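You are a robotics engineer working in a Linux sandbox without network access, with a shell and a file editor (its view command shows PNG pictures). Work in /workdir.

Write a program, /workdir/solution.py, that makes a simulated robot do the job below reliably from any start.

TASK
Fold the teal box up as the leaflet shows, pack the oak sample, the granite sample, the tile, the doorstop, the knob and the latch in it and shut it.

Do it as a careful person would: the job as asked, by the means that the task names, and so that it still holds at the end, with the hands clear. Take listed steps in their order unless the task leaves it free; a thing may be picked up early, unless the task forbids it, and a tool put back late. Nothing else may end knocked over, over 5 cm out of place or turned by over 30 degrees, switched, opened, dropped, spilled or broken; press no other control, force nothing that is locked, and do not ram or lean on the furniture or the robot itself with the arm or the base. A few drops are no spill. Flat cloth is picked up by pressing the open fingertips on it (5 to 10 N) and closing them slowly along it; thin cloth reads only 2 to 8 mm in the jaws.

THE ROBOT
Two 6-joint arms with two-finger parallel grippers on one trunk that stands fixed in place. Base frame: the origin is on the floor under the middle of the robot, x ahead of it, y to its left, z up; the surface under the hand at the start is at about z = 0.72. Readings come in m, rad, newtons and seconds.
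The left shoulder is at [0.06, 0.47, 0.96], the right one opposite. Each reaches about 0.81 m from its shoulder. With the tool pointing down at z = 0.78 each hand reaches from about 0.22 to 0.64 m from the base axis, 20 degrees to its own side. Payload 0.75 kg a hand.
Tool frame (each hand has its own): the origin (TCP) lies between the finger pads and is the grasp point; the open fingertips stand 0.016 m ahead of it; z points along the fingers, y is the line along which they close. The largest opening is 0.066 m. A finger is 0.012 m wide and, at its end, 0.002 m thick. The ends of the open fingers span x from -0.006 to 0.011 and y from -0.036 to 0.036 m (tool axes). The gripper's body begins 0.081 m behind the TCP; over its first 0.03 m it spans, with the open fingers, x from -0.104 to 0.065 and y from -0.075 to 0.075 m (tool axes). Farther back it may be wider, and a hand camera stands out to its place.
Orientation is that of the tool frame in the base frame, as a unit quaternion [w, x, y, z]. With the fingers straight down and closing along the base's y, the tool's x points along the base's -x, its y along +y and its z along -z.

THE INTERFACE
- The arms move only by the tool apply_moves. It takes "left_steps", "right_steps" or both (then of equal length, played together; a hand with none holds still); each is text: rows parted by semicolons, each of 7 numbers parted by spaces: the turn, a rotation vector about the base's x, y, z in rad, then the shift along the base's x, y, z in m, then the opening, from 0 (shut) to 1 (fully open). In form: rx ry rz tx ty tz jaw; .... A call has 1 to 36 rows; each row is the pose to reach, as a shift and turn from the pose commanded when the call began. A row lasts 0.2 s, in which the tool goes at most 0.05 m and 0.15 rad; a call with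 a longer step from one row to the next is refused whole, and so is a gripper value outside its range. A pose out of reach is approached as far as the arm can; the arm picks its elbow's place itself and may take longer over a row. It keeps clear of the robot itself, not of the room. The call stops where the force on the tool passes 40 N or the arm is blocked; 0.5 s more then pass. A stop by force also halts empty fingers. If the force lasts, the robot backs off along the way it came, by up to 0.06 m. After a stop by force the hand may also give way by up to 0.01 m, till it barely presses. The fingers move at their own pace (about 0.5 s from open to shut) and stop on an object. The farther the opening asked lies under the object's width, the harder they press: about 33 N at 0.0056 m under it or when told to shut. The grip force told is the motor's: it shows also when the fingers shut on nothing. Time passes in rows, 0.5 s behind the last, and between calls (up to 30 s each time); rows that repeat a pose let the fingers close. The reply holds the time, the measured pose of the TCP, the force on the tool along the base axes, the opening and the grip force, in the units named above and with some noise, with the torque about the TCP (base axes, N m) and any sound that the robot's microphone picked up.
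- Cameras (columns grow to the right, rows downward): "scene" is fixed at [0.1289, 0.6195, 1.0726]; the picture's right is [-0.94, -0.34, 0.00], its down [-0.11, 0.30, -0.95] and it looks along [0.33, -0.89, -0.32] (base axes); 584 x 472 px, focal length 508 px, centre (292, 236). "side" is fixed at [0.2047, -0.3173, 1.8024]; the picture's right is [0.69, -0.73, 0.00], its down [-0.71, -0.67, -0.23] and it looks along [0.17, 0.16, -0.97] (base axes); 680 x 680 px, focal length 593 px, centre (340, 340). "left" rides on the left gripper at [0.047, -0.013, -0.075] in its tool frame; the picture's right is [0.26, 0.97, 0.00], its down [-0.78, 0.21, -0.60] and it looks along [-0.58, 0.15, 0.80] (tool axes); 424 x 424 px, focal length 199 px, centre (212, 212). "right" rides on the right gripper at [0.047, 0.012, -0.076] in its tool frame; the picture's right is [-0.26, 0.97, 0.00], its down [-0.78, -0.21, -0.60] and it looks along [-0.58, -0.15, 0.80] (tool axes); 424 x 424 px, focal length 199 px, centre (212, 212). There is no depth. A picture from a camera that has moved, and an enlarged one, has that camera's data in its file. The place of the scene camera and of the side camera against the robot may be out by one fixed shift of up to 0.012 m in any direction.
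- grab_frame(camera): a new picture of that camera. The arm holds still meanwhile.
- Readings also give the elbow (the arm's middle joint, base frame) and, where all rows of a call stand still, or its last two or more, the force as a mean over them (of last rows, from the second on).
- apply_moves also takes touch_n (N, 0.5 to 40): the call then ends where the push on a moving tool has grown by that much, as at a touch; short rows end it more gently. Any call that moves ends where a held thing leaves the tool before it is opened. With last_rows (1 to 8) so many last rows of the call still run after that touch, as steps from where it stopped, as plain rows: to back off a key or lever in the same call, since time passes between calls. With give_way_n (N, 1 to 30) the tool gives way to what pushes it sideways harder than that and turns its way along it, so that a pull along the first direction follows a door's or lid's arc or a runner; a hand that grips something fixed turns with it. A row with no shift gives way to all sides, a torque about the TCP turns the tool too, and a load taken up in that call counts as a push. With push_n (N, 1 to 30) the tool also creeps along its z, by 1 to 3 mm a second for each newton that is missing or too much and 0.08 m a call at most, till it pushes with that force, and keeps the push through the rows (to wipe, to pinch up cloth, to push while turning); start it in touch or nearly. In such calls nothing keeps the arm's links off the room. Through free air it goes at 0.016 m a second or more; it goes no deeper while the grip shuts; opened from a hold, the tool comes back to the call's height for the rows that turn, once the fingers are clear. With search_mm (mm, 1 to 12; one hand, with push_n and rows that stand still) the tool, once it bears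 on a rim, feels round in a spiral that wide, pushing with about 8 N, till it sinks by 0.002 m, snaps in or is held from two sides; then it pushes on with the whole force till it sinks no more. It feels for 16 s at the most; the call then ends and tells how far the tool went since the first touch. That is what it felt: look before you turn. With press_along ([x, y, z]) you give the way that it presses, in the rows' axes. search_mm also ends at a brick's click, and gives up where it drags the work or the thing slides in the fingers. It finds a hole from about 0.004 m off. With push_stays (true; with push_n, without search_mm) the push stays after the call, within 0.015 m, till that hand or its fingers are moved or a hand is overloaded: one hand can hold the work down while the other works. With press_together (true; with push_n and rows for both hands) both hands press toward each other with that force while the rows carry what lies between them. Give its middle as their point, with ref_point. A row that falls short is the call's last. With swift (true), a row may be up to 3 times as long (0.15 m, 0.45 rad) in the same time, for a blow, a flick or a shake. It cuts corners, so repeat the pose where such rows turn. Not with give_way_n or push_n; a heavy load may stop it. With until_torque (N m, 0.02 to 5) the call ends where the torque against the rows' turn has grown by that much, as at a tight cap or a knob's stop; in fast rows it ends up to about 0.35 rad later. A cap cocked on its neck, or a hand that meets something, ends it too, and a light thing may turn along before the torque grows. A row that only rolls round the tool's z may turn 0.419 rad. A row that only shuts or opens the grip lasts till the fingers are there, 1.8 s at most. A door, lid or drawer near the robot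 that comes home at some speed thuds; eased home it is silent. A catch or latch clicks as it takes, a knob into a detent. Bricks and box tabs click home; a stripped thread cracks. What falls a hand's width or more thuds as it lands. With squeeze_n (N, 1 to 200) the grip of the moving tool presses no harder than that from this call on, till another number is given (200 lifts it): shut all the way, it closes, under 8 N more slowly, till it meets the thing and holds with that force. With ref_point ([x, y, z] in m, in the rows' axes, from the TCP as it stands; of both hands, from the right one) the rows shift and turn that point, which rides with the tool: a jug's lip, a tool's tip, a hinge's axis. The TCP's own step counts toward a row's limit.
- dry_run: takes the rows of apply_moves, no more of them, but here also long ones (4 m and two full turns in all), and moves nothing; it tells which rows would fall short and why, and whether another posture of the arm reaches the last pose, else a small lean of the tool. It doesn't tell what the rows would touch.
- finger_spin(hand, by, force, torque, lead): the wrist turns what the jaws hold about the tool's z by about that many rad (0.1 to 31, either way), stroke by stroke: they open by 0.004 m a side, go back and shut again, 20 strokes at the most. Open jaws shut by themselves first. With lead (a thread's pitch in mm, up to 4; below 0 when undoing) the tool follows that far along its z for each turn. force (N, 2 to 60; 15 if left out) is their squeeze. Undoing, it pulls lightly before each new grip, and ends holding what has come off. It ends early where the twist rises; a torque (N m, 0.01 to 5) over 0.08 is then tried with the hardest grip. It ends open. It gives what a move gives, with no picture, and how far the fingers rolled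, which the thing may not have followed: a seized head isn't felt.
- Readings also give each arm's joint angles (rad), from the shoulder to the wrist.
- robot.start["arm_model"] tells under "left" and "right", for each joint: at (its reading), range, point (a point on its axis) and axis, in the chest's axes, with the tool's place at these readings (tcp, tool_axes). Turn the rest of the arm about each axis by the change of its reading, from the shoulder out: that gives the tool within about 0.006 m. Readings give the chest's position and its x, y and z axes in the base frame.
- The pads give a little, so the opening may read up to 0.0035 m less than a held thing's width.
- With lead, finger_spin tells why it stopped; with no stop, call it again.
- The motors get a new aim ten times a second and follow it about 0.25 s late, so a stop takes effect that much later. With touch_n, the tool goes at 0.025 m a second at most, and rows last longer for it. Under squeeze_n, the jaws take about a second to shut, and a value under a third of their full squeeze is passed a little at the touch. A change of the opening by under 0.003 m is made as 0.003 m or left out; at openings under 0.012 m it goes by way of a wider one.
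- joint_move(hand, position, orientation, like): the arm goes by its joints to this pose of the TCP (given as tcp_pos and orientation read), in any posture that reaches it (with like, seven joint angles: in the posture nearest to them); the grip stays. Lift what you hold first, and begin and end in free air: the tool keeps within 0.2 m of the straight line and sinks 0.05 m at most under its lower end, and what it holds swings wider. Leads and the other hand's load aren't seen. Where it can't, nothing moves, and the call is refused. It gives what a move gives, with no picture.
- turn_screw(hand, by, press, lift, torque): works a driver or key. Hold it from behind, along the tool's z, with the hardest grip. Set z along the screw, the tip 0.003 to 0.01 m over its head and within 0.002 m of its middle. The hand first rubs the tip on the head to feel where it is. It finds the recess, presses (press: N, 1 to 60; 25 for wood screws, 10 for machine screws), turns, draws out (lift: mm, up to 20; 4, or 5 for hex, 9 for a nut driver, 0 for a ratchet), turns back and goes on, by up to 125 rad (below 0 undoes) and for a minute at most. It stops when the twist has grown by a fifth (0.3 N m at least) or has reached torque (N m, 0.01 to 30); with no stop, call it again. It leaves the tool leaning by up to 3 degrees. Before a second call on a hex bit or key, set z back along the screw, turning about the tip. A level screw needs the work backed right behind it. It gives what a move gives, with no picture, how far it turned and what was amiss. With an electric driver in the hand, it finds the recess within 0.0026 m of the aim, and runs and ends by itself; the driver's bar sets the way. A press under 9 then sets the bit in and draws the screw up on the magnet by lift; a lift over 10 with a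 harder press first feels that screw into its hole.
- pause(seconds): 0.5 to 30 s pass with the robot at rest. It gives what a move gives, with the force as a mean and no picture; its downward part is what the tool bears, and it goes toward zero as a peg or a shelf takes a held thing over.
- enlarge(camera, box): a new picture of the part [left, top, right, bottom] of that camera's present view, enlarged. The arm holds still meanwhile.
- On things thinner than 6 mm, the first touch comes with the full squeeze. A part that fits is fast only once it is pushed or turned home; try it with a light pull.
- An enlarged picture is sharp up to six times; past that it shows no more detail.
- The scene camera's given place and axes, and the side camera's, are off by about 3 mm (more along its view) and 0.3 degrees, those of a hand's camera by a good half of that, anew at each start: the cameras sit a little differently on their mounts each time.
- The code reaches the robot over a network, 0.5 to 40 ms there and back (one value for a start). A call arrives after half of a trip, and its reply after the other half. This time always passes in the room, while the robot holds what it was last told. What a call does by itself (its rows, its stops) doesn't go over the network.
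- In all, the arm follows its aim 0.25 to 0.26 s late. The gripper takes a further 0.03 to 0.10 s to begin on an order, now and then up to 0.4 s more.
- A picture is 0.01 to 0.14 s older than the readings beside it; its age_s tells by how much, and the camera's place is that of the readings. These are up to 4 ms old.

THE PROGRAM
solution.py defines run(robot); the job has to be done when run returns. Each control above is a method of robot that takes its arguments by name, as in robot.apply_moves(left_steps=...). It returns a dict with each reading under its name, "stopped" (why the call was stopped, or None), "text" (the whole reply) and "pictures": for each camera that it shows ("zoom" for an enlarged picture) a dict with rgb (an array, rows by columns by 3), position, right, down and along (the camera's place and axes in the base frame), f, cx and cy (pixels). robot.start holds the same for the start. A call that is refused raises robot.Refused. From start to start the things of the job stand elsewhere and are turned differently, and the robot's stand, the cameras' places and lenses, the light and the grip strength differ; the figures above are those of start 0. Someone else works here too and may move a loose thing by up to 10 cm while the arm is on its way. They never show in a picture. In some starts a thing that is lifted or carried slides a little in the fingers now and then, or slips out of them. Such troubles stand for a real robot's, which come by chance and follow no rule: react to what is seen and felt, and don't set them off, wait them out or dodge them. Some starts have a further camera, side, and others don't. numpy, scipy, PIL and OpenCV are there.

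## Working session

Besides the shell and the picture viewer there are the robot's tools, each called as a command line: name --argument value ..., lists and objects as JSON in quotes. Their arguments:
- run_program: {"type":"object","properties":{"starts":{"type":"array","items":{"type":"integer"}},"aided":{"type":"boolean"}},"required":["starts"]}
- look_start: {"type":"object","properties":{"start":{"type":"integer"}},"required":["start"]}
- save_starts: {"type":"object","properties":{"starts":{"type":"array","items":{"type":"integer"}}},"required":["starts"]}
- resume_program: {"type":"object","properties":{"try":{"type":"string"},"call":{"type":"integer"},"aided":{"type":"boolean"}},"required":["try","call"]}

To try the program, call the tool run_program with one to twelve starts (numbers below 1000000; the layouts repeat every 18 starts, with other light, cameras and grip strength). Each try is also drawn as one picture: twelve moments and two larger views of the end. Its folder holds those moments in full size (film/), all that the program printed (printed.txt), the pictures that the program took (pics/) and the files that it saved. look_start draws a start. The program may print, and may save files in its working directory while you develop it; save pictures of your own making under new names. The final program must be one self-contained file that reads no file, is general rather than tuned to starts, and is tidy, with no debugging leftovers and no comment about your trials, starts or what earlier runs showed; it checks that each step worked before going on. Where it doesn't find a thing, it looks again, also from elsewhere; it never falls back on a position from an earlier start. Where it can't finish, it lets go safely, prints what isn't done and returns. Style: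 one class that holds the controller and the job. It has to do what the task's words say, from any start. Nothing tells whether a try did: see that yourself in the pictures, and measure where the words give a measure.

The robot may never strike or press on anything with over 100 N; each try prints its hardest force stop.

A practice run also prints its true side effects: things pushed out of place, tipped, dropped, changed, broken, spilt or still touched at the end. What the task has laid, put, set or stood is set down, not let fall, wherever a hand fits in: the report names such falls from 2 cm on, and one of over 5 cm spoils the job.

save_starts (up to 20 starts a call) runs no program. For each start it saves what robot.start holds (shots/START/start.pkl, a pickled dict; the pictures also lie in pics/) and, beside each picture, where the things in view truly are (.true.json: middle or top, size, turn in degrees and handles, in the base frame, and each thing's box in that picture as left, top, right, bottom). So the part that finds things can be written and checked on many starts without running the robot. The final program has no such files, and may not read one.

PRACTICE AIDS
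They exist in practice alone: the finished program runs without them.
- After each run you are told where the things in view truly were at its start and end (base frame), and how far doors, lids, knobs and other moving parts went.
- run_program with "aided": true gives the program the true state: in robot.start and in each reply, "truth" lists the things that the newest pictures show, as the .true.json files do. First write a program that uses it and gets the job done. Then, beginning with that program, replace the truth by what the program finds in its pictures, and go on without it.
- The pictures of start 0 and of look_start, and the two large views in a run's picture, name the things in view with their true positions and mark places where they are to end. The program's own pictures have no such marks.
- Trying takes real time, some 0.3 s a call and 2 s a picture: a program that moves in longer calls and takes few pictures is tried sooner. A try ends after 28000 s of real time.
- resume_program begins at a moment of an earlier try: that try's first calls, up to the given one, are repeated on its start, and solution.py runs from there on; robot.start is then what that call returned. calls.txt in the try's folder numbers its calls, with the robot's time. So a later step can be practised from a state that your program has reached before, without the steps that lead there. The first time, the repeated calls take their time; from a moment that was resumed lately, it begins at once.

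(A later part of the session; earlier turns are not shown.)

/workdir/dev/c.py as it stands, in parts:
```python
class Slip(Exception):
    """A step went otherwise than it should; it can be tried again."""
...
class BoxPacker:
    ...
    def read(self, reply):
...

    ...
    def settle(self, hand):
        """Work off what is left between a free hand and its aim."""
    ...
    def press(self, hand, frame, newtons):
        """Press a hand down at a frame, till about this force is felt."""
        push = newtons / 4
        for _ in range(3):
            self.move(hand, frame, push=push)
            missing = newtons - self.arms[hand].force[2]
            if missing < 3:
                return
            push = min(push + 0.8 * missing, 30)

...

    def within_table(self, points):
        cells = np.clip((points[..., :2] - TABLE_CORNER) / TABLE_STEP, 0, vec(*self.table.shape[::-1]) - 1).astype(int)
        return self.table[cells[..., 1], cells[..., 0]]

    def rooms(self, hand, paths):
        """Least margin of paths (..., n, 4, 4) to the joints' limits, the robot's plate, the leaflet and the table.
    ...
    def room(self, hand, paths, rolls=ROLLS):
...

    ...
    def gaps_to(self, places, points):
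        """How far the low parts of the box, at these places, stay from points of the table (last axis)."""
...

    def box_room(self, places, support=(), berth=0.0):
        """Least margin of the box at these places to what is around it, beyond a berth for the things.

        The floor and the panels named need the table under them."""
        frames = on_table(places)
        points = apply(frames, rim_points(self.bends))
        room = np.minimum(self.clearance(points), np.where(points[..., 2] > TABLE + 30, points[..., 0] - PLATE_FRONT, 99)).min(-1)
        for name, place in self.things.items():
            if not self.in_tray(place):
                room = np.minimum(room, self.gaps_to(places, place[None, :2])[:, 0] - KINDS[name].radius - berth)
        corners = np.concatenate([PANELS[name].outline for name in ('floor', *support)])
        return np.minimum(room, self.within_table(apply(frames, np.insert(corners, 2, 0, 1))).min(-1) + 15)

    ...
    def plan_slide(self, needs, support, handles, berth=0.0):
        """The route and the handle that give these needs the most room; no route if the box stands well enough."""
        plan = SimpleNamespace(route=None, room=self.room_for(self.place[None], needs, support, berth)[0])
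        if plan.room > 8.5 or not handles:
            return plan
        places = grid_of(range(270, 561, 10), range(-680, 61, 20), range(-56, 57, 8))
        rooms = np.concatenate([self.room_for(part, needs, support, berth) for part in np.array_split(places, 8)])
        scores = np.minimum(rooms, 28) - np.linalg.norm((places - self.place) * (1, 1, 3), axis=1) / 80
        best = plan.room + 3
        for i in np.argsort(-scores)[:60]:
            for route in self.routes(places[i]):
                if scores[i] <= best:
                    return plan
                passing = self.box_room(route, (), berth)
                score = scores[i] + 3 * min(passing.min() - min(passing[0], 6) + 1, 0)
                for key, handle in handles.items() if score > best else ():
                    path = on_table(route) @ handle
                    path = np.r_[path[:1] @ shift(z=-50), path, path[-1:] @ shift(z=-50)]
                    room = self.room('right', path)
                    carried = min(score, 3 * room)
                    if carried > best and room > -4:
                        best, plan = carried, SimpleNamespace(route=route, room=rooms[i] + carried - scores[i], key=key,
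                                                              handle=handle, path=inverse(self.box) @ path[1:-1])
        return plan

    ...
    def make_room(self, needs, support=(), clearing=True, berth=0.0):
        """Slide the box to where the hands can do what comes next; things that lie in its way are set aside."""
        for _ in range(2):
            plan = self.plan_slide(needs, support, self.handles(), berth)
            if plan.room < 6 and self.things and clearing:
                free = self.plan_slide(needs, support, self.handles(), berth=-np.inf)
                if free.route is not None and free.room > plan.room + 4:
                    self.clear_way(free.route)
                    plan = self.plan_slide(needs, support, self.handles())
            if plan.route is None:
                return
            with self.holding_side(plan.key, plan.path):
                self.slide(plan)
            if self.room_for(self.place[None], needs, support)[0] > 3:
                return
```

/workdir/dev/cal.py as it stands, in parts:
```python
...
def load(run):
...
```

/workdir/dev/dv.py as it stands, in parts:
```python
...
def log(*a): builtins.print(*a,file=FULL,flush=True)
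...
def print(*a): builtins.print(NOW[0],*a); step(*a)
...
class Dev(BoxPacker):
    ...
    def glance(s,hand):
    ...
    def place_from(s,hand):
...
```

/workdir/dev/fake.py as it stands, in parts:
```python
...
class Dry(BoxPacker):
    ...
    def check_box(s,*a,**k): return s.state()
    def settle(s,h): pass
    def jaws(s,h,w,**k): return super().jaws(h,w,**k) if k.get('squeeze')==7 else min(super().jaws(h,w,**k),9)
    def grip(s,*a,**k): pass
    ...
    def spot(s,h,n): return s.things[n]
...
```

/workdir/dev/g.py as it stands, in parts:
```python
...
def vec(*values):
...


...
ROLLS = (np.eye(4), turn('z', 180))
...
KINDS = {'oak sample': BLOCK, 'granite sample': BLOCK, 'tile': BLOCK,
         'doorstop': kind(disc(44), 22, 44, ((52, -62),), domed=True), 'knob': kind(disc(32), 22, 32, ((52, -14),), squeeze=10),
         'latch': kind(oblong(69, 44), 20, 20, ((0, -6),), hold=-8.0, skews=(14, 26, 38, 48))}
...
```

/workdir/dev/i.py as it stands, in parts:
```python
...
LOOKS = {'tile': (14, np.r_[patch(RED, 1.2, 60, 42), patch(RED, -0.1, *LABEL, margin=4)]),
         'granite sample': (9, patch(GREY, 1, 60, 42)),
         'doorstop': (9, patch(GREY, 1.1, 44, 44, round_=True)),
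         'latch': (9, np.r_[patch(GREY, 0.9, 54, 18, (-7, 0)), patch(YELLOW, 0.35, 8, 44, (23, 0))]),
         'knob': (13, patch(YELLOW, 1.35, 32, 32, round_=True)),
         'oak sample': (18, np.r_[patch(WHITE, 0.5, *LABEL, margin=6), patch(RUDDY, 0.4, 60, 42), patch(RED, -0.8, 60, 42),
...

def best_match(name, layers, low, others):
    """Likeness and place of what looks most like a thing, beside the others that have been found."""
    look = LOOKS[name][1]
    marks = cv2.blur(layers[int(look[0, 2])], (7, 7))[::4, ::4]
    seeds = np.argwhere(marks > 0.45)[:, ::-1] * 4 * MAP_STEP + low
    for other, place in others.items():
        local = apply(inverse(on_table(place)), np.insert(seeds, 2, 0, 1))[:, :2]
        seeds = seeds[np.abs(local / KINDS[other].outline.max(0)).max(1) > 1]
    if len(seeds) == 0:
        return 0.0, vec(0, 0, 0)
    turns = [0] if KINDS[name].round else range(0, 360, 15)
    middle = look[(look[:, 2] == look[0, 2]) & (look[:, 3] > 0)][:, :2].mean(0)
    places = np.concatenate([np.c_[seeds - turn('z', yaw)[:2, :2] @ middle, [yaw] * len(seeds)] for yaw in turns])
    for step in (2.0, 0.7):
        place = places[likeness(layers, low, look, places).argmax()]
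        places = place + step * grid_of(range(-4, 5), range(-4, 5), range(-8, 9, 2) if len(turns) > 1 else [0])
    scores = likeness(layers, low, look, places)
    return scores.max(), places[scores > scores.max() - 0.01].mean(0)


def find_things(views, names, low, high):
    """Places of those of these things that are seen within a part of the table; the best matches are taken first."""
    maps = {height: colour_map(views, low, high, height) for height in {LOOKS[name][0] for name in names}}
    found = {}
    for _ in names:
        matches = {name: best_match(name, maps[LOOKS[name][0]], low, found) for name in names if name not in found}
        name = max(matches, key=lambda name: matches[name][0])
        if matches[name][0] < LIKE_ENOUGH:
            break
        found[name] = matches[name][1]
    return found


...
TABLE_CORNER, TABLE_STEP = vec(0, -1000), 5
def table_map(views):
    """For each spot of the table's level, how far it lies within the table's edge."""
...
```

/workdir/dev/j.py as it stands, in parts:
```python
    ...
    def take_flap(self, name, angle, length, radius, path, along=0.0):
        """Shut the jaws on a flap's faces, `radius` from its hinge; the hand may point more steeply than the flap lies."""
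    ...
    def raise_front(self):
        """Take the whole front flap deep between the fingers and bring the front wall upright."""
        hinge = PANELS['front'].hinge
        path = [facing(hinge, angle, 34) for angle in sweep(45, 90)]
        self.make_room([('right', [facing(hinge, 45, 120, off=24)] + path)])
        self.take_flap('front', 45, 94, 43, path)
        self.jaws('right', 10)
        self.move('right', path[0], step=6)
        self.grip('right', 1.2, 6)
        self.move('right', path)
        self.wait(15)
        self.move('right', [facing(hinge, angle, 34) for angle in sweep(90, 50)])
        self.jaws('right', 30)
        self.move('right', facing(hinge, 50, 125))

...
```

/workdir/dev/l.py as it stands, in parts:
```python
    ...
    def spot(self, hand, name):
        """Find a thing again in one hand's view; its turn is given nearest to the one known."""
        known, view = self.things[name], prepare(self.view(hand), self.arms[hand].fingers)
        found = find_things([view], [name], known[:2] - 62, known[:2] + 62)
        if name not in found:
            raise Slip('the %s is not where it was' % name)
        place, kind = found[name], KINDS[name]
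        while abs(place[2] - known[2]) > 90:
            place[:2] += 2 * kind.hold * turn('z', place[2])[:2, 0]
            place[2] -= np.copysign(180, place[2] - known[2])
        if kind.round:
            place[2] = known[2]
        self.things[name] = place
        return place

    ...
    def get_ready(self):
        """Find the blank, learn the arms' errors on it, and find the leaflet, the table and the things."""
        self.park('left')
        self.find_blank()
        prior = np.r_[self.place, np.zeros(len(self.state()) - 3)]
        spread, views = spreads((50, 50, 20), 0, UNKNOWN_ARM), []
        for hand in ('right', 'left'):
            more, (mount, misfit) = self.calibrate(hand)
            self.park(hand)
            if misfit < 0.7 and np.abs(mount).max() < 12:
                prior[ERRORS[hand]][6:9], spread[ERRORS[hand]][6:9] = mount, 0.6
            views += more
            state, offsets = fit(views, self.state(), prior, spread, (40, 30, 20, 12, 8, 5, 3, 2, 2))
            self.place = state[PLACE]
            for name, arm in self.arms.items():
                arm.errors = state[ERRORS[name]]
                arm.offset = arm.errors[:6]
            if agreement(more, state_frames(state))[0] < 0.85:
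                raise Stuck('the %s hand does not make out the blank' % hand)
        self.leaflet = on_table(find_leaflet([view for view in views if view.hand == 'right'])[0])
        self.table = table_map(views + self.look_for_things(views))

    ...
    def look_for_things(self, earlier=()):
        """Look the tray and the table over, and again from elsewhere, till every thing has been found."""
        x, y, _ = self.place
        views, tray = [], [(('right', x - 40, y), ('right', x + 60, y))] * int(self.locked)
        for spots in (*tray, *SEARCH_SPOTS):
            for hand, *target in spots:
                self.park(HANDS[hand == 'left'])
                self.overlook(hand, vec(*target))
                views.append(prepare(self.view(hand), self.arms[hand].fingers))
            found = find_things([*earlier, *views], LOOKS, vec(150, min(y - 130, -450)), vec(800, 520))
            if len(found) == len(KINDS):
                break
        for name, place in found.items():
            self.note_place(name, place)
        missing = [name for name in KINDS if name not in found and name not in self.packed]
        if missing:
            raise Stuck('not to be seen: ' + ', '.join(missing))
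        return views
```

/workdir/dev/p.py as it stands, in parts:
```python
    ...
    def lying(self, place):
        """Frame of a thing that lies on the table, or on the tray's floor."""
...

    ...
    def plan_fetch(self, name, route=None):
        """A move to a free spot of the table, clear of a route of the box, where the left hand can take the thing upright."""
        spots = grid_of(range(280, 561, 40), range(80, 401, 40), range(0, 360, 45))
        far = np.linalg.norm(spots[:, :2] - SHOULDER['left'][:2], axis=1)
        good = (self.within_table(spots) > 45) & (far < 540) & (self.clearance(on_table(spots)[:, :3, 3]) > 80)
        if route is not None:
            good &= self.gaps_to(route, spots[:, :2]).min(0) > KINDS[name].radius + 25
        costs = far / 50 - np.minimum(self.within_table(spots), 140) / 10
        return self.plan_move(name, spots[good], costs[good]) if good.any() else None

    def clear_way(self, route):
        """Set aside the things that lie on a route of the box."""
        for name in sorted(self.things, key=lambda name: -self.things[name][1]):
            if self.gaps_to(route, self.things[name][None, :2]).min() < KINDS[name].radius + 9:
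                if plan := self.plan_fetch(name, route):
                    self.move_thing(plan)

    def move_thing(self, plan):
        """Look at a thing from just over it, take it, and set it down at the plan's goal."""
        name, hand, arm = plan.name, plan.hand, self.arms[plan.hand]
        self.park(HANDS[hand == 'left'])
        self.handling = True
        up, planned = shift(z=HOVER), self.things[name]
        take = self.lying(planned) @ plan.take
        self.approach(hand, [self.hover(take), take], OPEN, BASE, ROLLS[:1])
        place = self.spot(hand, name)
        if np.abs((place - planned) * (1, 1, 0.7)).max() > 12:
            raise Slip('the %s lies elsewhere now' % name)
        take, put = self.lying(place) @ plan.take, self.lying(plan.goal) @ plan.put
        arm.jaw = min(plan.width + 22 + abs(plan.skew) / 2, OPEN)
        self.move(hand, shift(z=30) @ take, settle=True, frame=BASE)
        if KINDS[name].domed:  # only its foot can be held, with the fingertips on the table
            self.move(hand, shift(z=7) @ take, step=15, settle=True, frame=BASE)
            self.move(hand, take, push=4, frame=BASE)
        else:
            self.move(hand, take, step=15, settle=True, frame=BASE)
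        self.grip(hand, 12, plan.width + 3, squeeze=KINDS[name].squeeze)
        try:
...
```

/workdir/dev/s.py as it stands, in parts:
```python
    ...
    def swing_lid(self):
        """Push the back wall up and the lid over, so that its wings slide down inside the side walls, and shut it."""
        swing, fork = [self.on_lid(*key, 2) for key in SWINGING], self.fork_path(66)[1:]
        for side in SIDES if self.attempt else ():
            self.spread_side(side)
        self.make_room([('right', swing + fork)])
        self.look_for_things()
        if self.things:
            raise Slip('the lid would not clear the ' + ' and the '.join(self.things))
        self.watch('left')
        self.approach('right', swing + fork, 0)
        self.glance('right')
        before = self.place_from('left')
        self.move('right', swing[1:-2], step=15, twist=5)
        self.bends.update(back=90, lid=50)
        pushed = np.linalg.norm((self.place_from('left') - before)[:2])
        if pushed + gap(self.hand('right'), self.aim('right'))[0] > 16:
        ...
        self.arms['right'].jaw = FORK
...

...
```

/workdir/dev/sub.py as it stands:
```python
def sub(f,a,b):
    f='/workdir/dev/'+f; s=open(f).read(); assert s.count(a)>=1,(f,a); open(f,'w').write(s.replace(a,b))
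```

```bash
cd /workdir/dev; python3 - <<'E'
from sub import sub
sub('i.py',"'knob': (13,","'knob': (14,")
sub('i.py',"def best_match(name, layers, low, others):","def best_match(name, layers, low, others, table):")
sub('i.py',"""    for other, place in others.items():
        local""","""    seeds = seeds[within(table, seeds) > -15]
    for other, place in others.items():
        local""")
sub('i.py',"def find_things(views, names, low, high):","def find_things(views, names, table, low, high):")
sub('i.py',"low, found) for name","low, found, table) for name")
open('i.py','a').write('''

def within(table, points):
    cells = np.clip((points[..., :2] - TABLE_CORNER) / TABLE_STEP, 0, vec(*table.shape[::-1]) - 1).astype(int)
    return table[cells[..., 1], cells[..., 0]]
''')
sub('c.py',"""    def within_table(self, points):
        cells = np.clip((points[..., :2] - TABLE_CORNER) / TABLE_STEP, 0, vec(*self.table.shape[::-1]) - 1).astype(int)
        return self.table[cells[..., 1], cells[..., 0]]

""","")
import re
for f in 'c.py j.py p.py l.py s.py'.split():
    t=open(f).read(); open(f,'w').write(t.replace('self.within_table(','within(self.table, '))
sub('l.py',"find_things([view], [name], known","find_things([view], [name], self.table, known")
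sub('l.py',"        self.table = table_map(views + self.look_for_things(views))","        self.look_for_things(views)")
sub('l.py',"""            found = find_things([*earlier, *views], LOOKS, vec""","""            if earlier:
                self.table = table_map([*earlier, *views])
            found = find_things([*earlier, *views], LOOKS, self.table, vec""")
sub('l.py',"""', '.join(missing))
        return views
""","""', '.join(missing))
""")
E
./fl 075_start48 "549 pack" "633 bend" 330 | cut -c1-420 | head -40;  ./fl 075_start53 "318 roll" "434 start" 200 | head -48
```

```text
== 549 pack 
554 spot tile by[8.0 -1.7 -8.4] err[5.9 9.3 1.8]
558 l move w66.0 e[-4 3 -2] F[-11 6 2] box[-11 -6 -1 0] 
REACH ['left hand out of reach, approached as far as the arm can: row 2 (row 2: joint 2 at its end (1 is at the shoulder); short by 0.01 m and 0.0 rad)'] {'left': '-0.48 1.23 0.56 -0.27 1.24 -1.85 want -0.48 1.33 0.40 -0.27 1.32 -1.86', 'right': '0.20 -0.36 2.02 -0.03 1.57 0.17 want 0.20 -0.36 2.02 -0.02 1.56 0.17'}
559 l move w66.0 e[0 0 0] F[-5 3 1] box[-11 -6 -1 0] 
pack did not work: a pose was out of reach
560 l move w66.0 e[6 -1 14] F[12 -6 -3] box[-11 -6 -1 0] 
566 survey at[353 -29 1] by[-1 -1 0] err[9.2 5.4 0.8] agree[0.97 0.97] fe- 86/90 be+ 94/91
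549 pack  tile:l[6 9 2] (566 err[9 5 1]  a[0.97 0.97]) things tile[-2 11 11] door[11 6] knob[9 6] oak [8 5 2] latc[11 5 1] gran[8 4 1] | 
== 578 pack 
581 spot tile by[6.9 -1.3 -9.0] err[5.2 9.2 1.9]
585 l move w66.0 e[-4 3 -4] F[-10 5 1] box[-9 -5 -1 0] 
REACH ['left hand out of reach, approached as far as the arm can: row 2 (row 2: joint 2 at its end (1 is at the shoulder); short by 0.011 m and 0.0 rad)'] {'left': '-0.49 1.23 0.56 -0.27 1.24 -1.86 want -0.48 1.32 0.41 -0.27 1.31 -1.86', 'right': '0.19 -0.36 2.03 -0.02 1.56 0.17 want 0.20 -0.36 2.02 -0.02 1.56 0.17'}
586 l move w66.0 e[0 0 0] F[4 -2 -1] box[-9 -5 -1 0] 
pack did not work: a pose was out of reach
587 l move w66.0 e[5 1 15] F[11 -7 -3] box[-9 -5 -1 0] 
593 survey at[353 -29 1] by[0 0 0] err[9.5 5.4 0.8] agree[0.98 0.98] fe- 86/90 be+ 94/91
578 pack  tile:l[5 9 2] (593 err[9 5 1]  a[0.98 0.98]) things tile[-2 11 10] door[12 6] knob[10 7] oak [8 5 2] latc[11 5 1] gran[8 4 1] | 
== 605 pack 
608 spot tile by[7.3 -1.6 -8.3] err[5.4 9.2 2.2]
REACH ['left hand out of reach, approached as far as the arm can: row 1 (row 1: joint 2 at its end (1 is at the shoulder); short by 0.003 m and 0.0 rad)'] {'left': '-0.48 1.23 0.52 -0.27 1.30 -1.87 want -0.48 1.26 0.44 -0.26 1.34 -1.88', 'right': '0.19 -0.36 2.03 -0.02 1.56 0.16 want 0.20 -0.36 2.02 -0.02 1.56 0.17'}
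612 l move w66.0 e[-5 3 -6] F[4 -1 1] box[-10 -5 -1 0] 
REACH ['left hand out of reach, approached as far as the arm can: row 3 (row 3: joint 2 at its end (1 is at the shoulder); short by 0.012 m and 0.0 rad)'] {'left': '-0.48 1.23 0.59 -0.28 1.21 -1.85 want -0.48 1.32 0.42 -0.27 1.30 -1.87', 'right': '0.19 -0.36 2.03 -0.02 1.56 0.16 want 0.20 -0.36 2.02 -0.02 1.56 0.17'}
616 l move w66.0 e[-9 5 2] F[-1 1 1] box[-10 -5 -1 0] 
617 l jaws 0 w43.7 e[-9 5 1] F[5 -2 1] box[-10 -5 -1 0] 
618 l move w43.7 e[-3 3 19] F[12 -6 -3] box[-10 -5 -1 0] 
625 l move w43.7 e[3 -1 3] F[1 -3 -4] box[-10 -5 -1 0] 
626 l move w43.6 e[1 -1 1] F[-3 9 10] box[-10 -5 -1 0] 
627 l jaws 52 w52.5 e[2 0 -1] F[-2 6 7] box[-14 -6 -1 0]  knob(55 -6) latc(3 0) gran(52 52)
628 l move w52.5 e[1 -1 4] F[0 -1 -4] box[-14 -5 -2 0]  tile(-48 -61)
633 survey at[348 -29 0] by[-5 0 -0] err[8.4 5.2 1.5] agree[0.98 0.98] fe- 85/90 be- 93/90 be+ 95/91
605 pack  tile:l[5 9 2] w43.7 (633 err[8 5 1]  a[0.98 0.98]) | 
== 633 bend_wing w+
== 318 roll_in 
322 spot doorstop by[2.0 -0.9 0.0] err[-0.5 -0.9 -51.0]
323 l move w65.9 e[0 0 -0] F[-4 6 2] box[3 0 0 0] 
326 l move w65.9 e[1 1 -0] F[1 -1 -3] box[3 0 0 0] 
327 l move w65.2 e[2 -1 3] F[-6 9 11] box[3 0 0 0] 
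328 l jaws 0 w42.8 e[2 -1 2] F[-5 7 11] box[3 0 0 0] 
329 l move w42.8 e[0 1 -1] F[2 -2 -4] box[3 0 0 0] 
333 l move w42.8 e[0 -1 -1] F[0 -1 -4] box[3 0 0 0] 
334 l move w42.8 e[-1 -1 2] F[-7 7 12] box[3 0 0 0] 
335 l jaws 51 w50.8 e[0 1 3] F[-9 9 12] box[3 0 0 0] 
336 l move w51.8 e[0 -2 2] F[1 -1 -2] box[3 0 0 0] 
341 spot oak sample by[0.1 -1.7 -0.2] err[-1.8 -1.8 1.4]
342 l move w65.9 e[-1 0 0] F[-4 8 1] box[3 0 0 0] 
346 l move w65.9 e[-2 1 0] F[-4 8 2] box[3 0 0 0] 
347 l jaws 0 w0.0 e[-3 1 -0] F[0 1 2] box[3 0 0 0] 
roll in did not work: the left hand holds 0.0 mm
348 l move w0.0 e[-1 1 1] F[4 -9 -3] box[3 0 0 0] 
353 survey at[419 -351 7] by[1 1 0] err[-1.9 -0.1 0.6] agree[0.98 0.98] fe- 91/88 rim 2/56 front 42/39 inner 56/1 fe+ 93/89 be+ 93/90
318 roll_in  door:l[0 -1] w42.8 oak :l[-2 -2 1] w0.0 (353 err[-2 0 1] rim 2/56 inner 56/1 a[0.98 0.98]) things tile[-5 -1 0] latc[-3 -3 0] gran[-4 -2 1] door[-4 -2] knob[-4 -2] oak [-3 -1 2] | 
== 360 roll_in 
363 spot oak sample by[1.0 -0.8 -1.2] err[-1.5 -2.1 1.1]
366 l move w65.9 e[0 -1 0] F[3 -8 -3] box[2 0 -1 0] 
368 l move w65.9 e[0 0 -0] F[-5 8 2] box[2 0 -1 0] 
369 l jaws 0 w41.0 e[-2 -1 -2] F[-3 5 4] box[2 0 -1 0] 
370 l move w41.0 e[0 -2 3] F[5 -9 -2] box[2 0 -1 0] 
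373 l move w41.0 e[0 1 -1] F[-1 0 2] box[2 0 -1 0] 
374 l move w41.0 e[0 1 -2] F[-3 2 3] box[2 0 -1 0] 
375 l jaws 50 w49.7 e[1 2 -2] F[-4 5 8] box[2 0 -1 0] 
376 l move w50.0 e[1 1 1] F[1 0 -3] box[2 0 -1 0] 
381 glance by[0.0 -0.1 -0.4] err[-1.9 -0.1 0.1] fe- 91/88 rim 2/56 front 42/39 inner 55/1 fe+ 93/89 be+ 93/90
384 r move w25.9 e[1 0 -0] F[4 1 -3] box[2 0 0 0] 
385 r jaws 0 w1.8 e[1 0 -0] F[2 0 -1] box[3 0 0 0] 
386 r move w1.8 e[1 0 -0] F[2 1 0] box[3 0 0 0] 
387 r move w1.8 e[0 -2 -0] F[-3 -7 3] box[25 286 -15 0] 
388 r move w1.8 e[0 1 0] F[-1 -4 7] box[3 -2 -1 0] 
389 r jaws 22 w22.0 e[-2 1 -2] F[-1 -4 1] box[3 -2 -1 0] 
390 r move w22.0 e[-1 1 -1] F[0 1 -4] box[3 -2 -1 0] 
399 survey at[410 -60 -9] by[0 0 -1] err[-2.8 2.2 0.4] agree[0.93 0.93 0.93 0.82 0.97 0.97] fe- 91/88 rim 2/56 front 43/39 inner 55/1 fe+ 92/89 be+ 93/90
402 r move w0.0 e[0 0 -1] F[-2 -2 1] box[3 -2 0 0] 
403 r move w0.0 e[0 3 3] F[-3 -5 14] box[4 0 0 0] 
404 r move w0.0 e[0 2 3] F[-2 -4 19] box[4 0 0 0] 
407 glance by[0.8 0.2 0.3] err[-3.0 0.4 0.7] fe- 91/88 rim 1/56 front 42/39 inner 55/1 fe+ 92/89 be+ 93/90
408 l move w50.0 e[1 2 -2] F[-4 4 4] box[4 0 -1 0] rim 69 front 68
409 l move w50.4 e[1 3 -2] F[-5 5 3] box[4 0 -1 0] rim 61 front 80
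410 l move w47.5 e[3 0 1] F[-4 3 4] box[4 0 -1 0] fe- 99 rim 69 front 88 inner 6 fe+ 95
411 l move w47.5 e[3 3 -1] F[-3 3 6] box[4 0 -1 0] fe- 104 rim 91 front 90 inner 8 fe+ 97
412 l move w44.3 e[5 -1 11] F[-7 7 18] box[4 0 -1 0] fe- 102 inner 16
413 l move w39.6 e[-3 -2 -2] F[-2 1 3] box[4 0 -1 0] fe- 91 rim 97 inner 42 fe+ 90
```

```bash
cd /workdir/dev; ./fl 075_start53 "360 roll" "434 start" 200 | tail -19 | cut -c1-200; grep -n "^JOINT" g.py; python3 - <<'E'
import pickle
L=pickle.load(open('/workdir/runs/075_start53/log.pkl','rb'))
print([(r['n'],r['tt']['oak sample'].round()) for r in L['rec'] if r.get('n') in (341,363)])
S=pickle.load(open('/workdir/shots/0/start.pkl','rb'))
print([j['range'] for j in S['arm_model']['left']['joints']] if 'joints' in S['arm_model']['left'] else S['arm_model']['left'])
E
cat /tmp/bash_jobs.1000/fed7bb64ed4f/rc
```

```text
414 l move w28.4 e[-4 -2 -4] F[-6 5 3] box[4 0 -1 0] inner 60
STOP stopped in row 3 (left hand): the held thing left the tool; the commanded pose is now the measured one
415 l move w19.8 e[0 0 0] F[4 -4 2] box[4 0 -1 0] rim 79 inner 88
416 r move w0.0 e[4 0 3] F[-3 -2 3] box[4 0 -1 0] 
417 r move w0.0 e[5 0 3] F[0 2 16] box[4 0 -1 0] 
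418 r move w0.0 e[5 0 3] F[2 4 17] box[4 0 -1 0] 
419 l move w10.1 e[-3 -2 -7] F[11 -11 -2] box[4 0 -1 0] rim 70 inner 108
420 l jaws 0 w8.3 e[-4 -1 -8] F[10 -11 -3] box[4 0 -1 0] 
421 l jaws 0 w8.3 e[-4 -2 -7] F[9 -10 -4] box[4 0 -1 0] 
422 l jaws 0 soft w9.0 e[-4 -1 -7] F[4 -6 -6] box[4 0 -1 0] rim 71
! heard: click, click
423 l move w9.4 e[-4 -2 -5] F[-2 0 23] box[3 0 -1 0] rim 80 inner 100
STOP stopped in row 1 (left hand): the force on the tool passed its limit at 40 N (the readings are from after the stop); the commanded pose is now the measured one
roll in did not work: stopped in row 1 (left hand): the force on the tool passed its limit at 40 N (the readings are from after the stop); the commanded pose is now the measured one
425 l move w24.1 e[4 -9 13] F[1 -2 -4] box[4 -1 -1 0] 
427 r move w0.0 e[4 2 6] F[2 3 -3] box[4 -1 -1 0] s- 89 s+ 89
434 survey at[413 -60 -9] by[2 0 -0] err[-2.1 1.3 0.4] agree[0.98 0.98] fe+ 92/90 be+ 94/90
360 roll_in  oak :l[-1 -2 1] w41.0 w1.8 >[410 -60 -8] (399 err[-3 2 0] rim 2/56 inner 55/1 a[0.93 0.93 0.93 0.82 0.97 0.97]) w8.3 w8.3 <click, click> | s- 89 rim 80 front 90 inner 99 s+ 89
== 434 start_back 
89:JOINT_SIGN = {'left': vec(-1, 1, 1, -1, 1, -1), 'right': np.ones(6)}
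90:JOINT_AXES = 'zyyzyz'
92:JOINT_LOW = vec(-3.05, -1.81, 0.35, -3.05, -1.83, -3.05)
93:JOINT_HIGH = vec(3.05, 1.22, 3.10, 3.05, 2.19, 3.05)
94:JOINT_STIFFNESS = vec(150, 300, 230, 25, 170, 15) * 1000  # N mm per rad
[(341, array([415., -27., 165.])), (363, array([360., -21., 166.]))]
{'at': [0.90478, 0.27349, 0.0, 1.28439, 0.0007, 1.60151, 0.90059], 'range': [[-3.05433, 3.05433], [-1.81514, 1.22173], [0.0, 0.0], [0.03491, 3.10669], [-3.05433, 3.05433], [-1.8326, 2.19911], [-3.05433, 3.05433]], 'point': [[0.06, 0.47, -0.048], [0.06, 0.47, 0.0], [0.06, 0.47, 0.0], [0.1455, 0.3612, 0.2728], [0.269, 0.204, 0.2754], [0.3308, 0.1254, 0.2767], [0.3296, 0.1268, 0.1719]], 'axis': [[0.0, 0.0, -1.0], [0.7863, 0.6179, 0.0], [0.0, 0.0, 0.0], [0.7863, 0.6179, 0.0], [-0.6178, 0.7862, -0.0129], [0.7863, 0.6179, -0.0006], [0.0115, -0.0135, 0.9998]], 'slides': [False, False, False, False, False, False, False], 'tcp': [0.3286, 0.1281, 0.0769], 'tool_axes': [[-0.9999, 0.0033, 0.0107], [0.0035, 0.9999, 0.0135], [-0.0107, 0.0135, -0.9999]]}cat: /tmp/bash_jobs.1000/fed7bb64ed4f/rc: No such file or directory
```

```bash
cd /workdir/runs; grep -h -B1 "place_from" 07[45]*/full.txt | grep -v "^--" | cut -c1-110;  cat /tmp/bash_jobs.1000/fed7bb64ed4f/rc
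```

```text
   720 glance by[0.2 -0.4 -0.0] err[-10.0 -0.0 -0.4] be+ 93/89 be- 93/90
   place_from 5.3 -1.8 0.1 -4.7 -1.9 -0.3
    723 r move w0.0 e[11 -4 17] F[-6 -10 18] box[19 20 -1 0] rim 81 s+ 91 be+ 89 be- 90 s- 89 inner 98 front 9
   place_from 8.9 25.1 -1.4 -4.1 1.1 -0.7
   768 glance by[1.8 -0.7 0.2] err[-4.9 1.4 -0.6] 
   place_from 1.1 -1.7 -0.0 -3.8 -0.3 -0.7
    771 r move w0.0 e[0 -3 2] F[-4 -4 1] box[4 -3 1 0] w+ 86 lid 51
   place_from 1.2 -0.6 0.3 -3.7 0.8 -0.3
   737 glance by[0.0 0.0 0.0] err[0.6 2.4 1.1] fe+ 83/90 back 19/24 lid 5/-1 w- 103/90
   place_from -1.3 -0.7 -0.2 -0.7 1.7 0.9
    740 r move w0.0 e[2 -1 2] F[-3 -3 2] box[-1 -2 -1 0] lid 53
   place_from -1.1 -0.5 -0.1 -0.5 1.9 1.0
   749 glance by[-0.1 0.1 0.0] err[9.2 6.4 1.0] fe- 84/90 fe+ 85/90
   place_from -3.1 0.4 -0.3 6.2 6.9 0.6
    752 r move w0.0 e[2 -3 0] F[-4 -3 2] box[-11 -4 -1 0] lid 53
   place_from -2.5 2.1 0.1 6.7 8.6 1.1
   849 glance by[-0.0 0.0 -0.0] err[-0.5 2.1 -0.2] be+ 94/91 fe- 93/90 lid -4/-1 be- 94/92
   place_from -0.5 -2.8 -0.1 -1.0 -0.7 -0.3
    852 r move w0.0 e[-1 -2 -1] F[-3 -3 1] box[0 -2 0 0] lid 53
   place_from -0.7 -1.3 -0.6 -1.2 0.7 -0.8
   787 glance by[0.2 -0.1 0.0] err[-1.8 0.8 0.4] fe- 80/90 fe+ 82/90 be+ 94/90 w- 112/90 lid 12/-1 tuck 80/74 
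   place_from -3.8 2.0 -0.5 -5.6 2.8 -0.1
    790 r move w0.0 e[1 -3 1] F[-5 -2 1] box[1 -1 0 0] lid 53
   place_from -4.6 3.5 -0.5 -6.5 4.4 -0.1
cat: /tmp/bash_jobs.1000/fed7bb64ed4f/rc: No such file or directory
```

```bash
cd /workdir/dev; python3 - <<'E'
from sub import sub
sub('s.py',"""        self.glance('right')
        before = self.place_from('left')
""","""        before = self.place_from('left')
        if np.linalg.norm((before - self.place)[:2]) > 14:
            raise Slip('the box is not where it was')
""")
sub('j.py',"""        self.take_flap('front', 45, 94, 43, path)
""","""        straight = np.clip(1 - (self.bends['rim'] + self.bends['inner'] - 5) / (45 - self.bends['front']), 0, 1)
        self.take_flap('front', 45, 49 + 45 * straight, 33 + 10 * straight, path)  # a bent flap lets the fingers in deeper
""")
sub('p.py',"""            if self.gaps_to(route, self.things[name][None, :2]).min() < KINDS[name].radius + 9:
                if plan := self.plan_fetch(name, route):
                    self.move_thing(plan)
""","""            for _ in range(3):
                in_way = self.gaps_to(route, self.things[name][None, :2]).min() < KINDS[name].radius + 9
                if plan := in_way and self.plan_fetch(name, route):
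                    self.move_thing(plan)
""")
sub('p.py',"""        self.handling = True
        up, planned""","""        up, planned""")
sub('p.py',"""        place = self.spot(hand, name)
        if np.abs((place - planned) * (1, 1, 0.7)).max() > 12:
            raise Slip('the %s lies elsewhere now' % name)
        take, put = self.lying(place) @ plan.take, self.lying(plan.goal) @ plan.put
""","""        self.handling = True
        place = self.spot(hand, name)
        take, put = self.lying(place) @ plan.take, self.lying(plan.goal) @ plan.put
        if np.abs((place - planned) * (1, 1, 0.7)).max() > 12 or self.room(hand, take[None], ROLLS[:1]) < 0:
            self.handling = False
            return  # where it is seen to lie now, it needs another plan
""")
sub('c.py',"        best = plan.room + 3\n","        best = plan.room + (5 if plan.room > 0 else 3)\n")
sub('c.py',"needs, support)[0] > 3:","needs, support)[0] > 1:")
sub('fake.py',"    def settle(s,h): pass","    def settle(s,h): pass\n    def place_from(s,h): return s.place")
E
grep -n "lying(planned)" -B4 -A14 p.py
```

```text
105-        """Look at a thing from just over it, take it, and set it down at the plan's goal."""
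106-        name, hand, arm = plan.name, plan.hand, self.arms[plan.hand]
107-        self.park(HANDS[hand == 'left'])
108-        up, planned = shift(z=HOVER), self.things[name]
109:        take = self.lying(planned) @ plan.take
110-        self.approach(hand, [self.hover(take), take], OPEN, BASE, ROLLS[:1])
111-        self.handling = True
112-        place = self.spot(hand, name)
113-        take, put = self.lying(place) @ plan.take, self.lying(plan.goal) @ plan.put
114-        if np.abs((place - planned) * (1, 1, 0.7)).max() > 12 or self.room(hand, take[None], ROLLS[:1]) < 0:
115-            self.handling = False
116-            return  # where it is seen to lie now, it needs another plan
117-        arm.jaw = min(plan.width + 22 + abs(plan.skew) / 2, OPEN)
118-        self.move(hand, shift(z=30) @ take, settle=True, frame=BASE)
119-        if KINDS[name].domed:  # only its foot can be held, with the fingertips on the table
120-            self.move(hand, shift(z=7) @ take, step=15, settle=True, frame=BASE)
121-            self.move(hand, take, push=4, frame=BASE)
122-        else:
123-            self.move(hand, take, step=15, settle=True, frame=BASE)
```

```bash
cd /workdir/dev; python3 - <<'E'
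from sub import sub
sub('p.py',"""        if route is not None:
            good &= self.gaps_to(route, spots[:, :2]).min(0) > KINDS[name].radius + 25
""","""        good &= self.gaps_to(self.place[None] if route is None else route, spots[:, :2]).min(0) > KINDS[name].radius + 25
""")
E
cat /tmp/bash_jobs.1000/fed7bb64ed4f/rc; ls /tmp/t10*; ps aux | grep t10 | head -3
```

```text
/tmp/t10_0.pkl
agent    14623  0.0  0.0   4320  2628 ?        S    02:52   0:00 grep t10
cat: /tmp/bash_jobs.1000/fed7bb64ed4f/rc: No such file or directory
```

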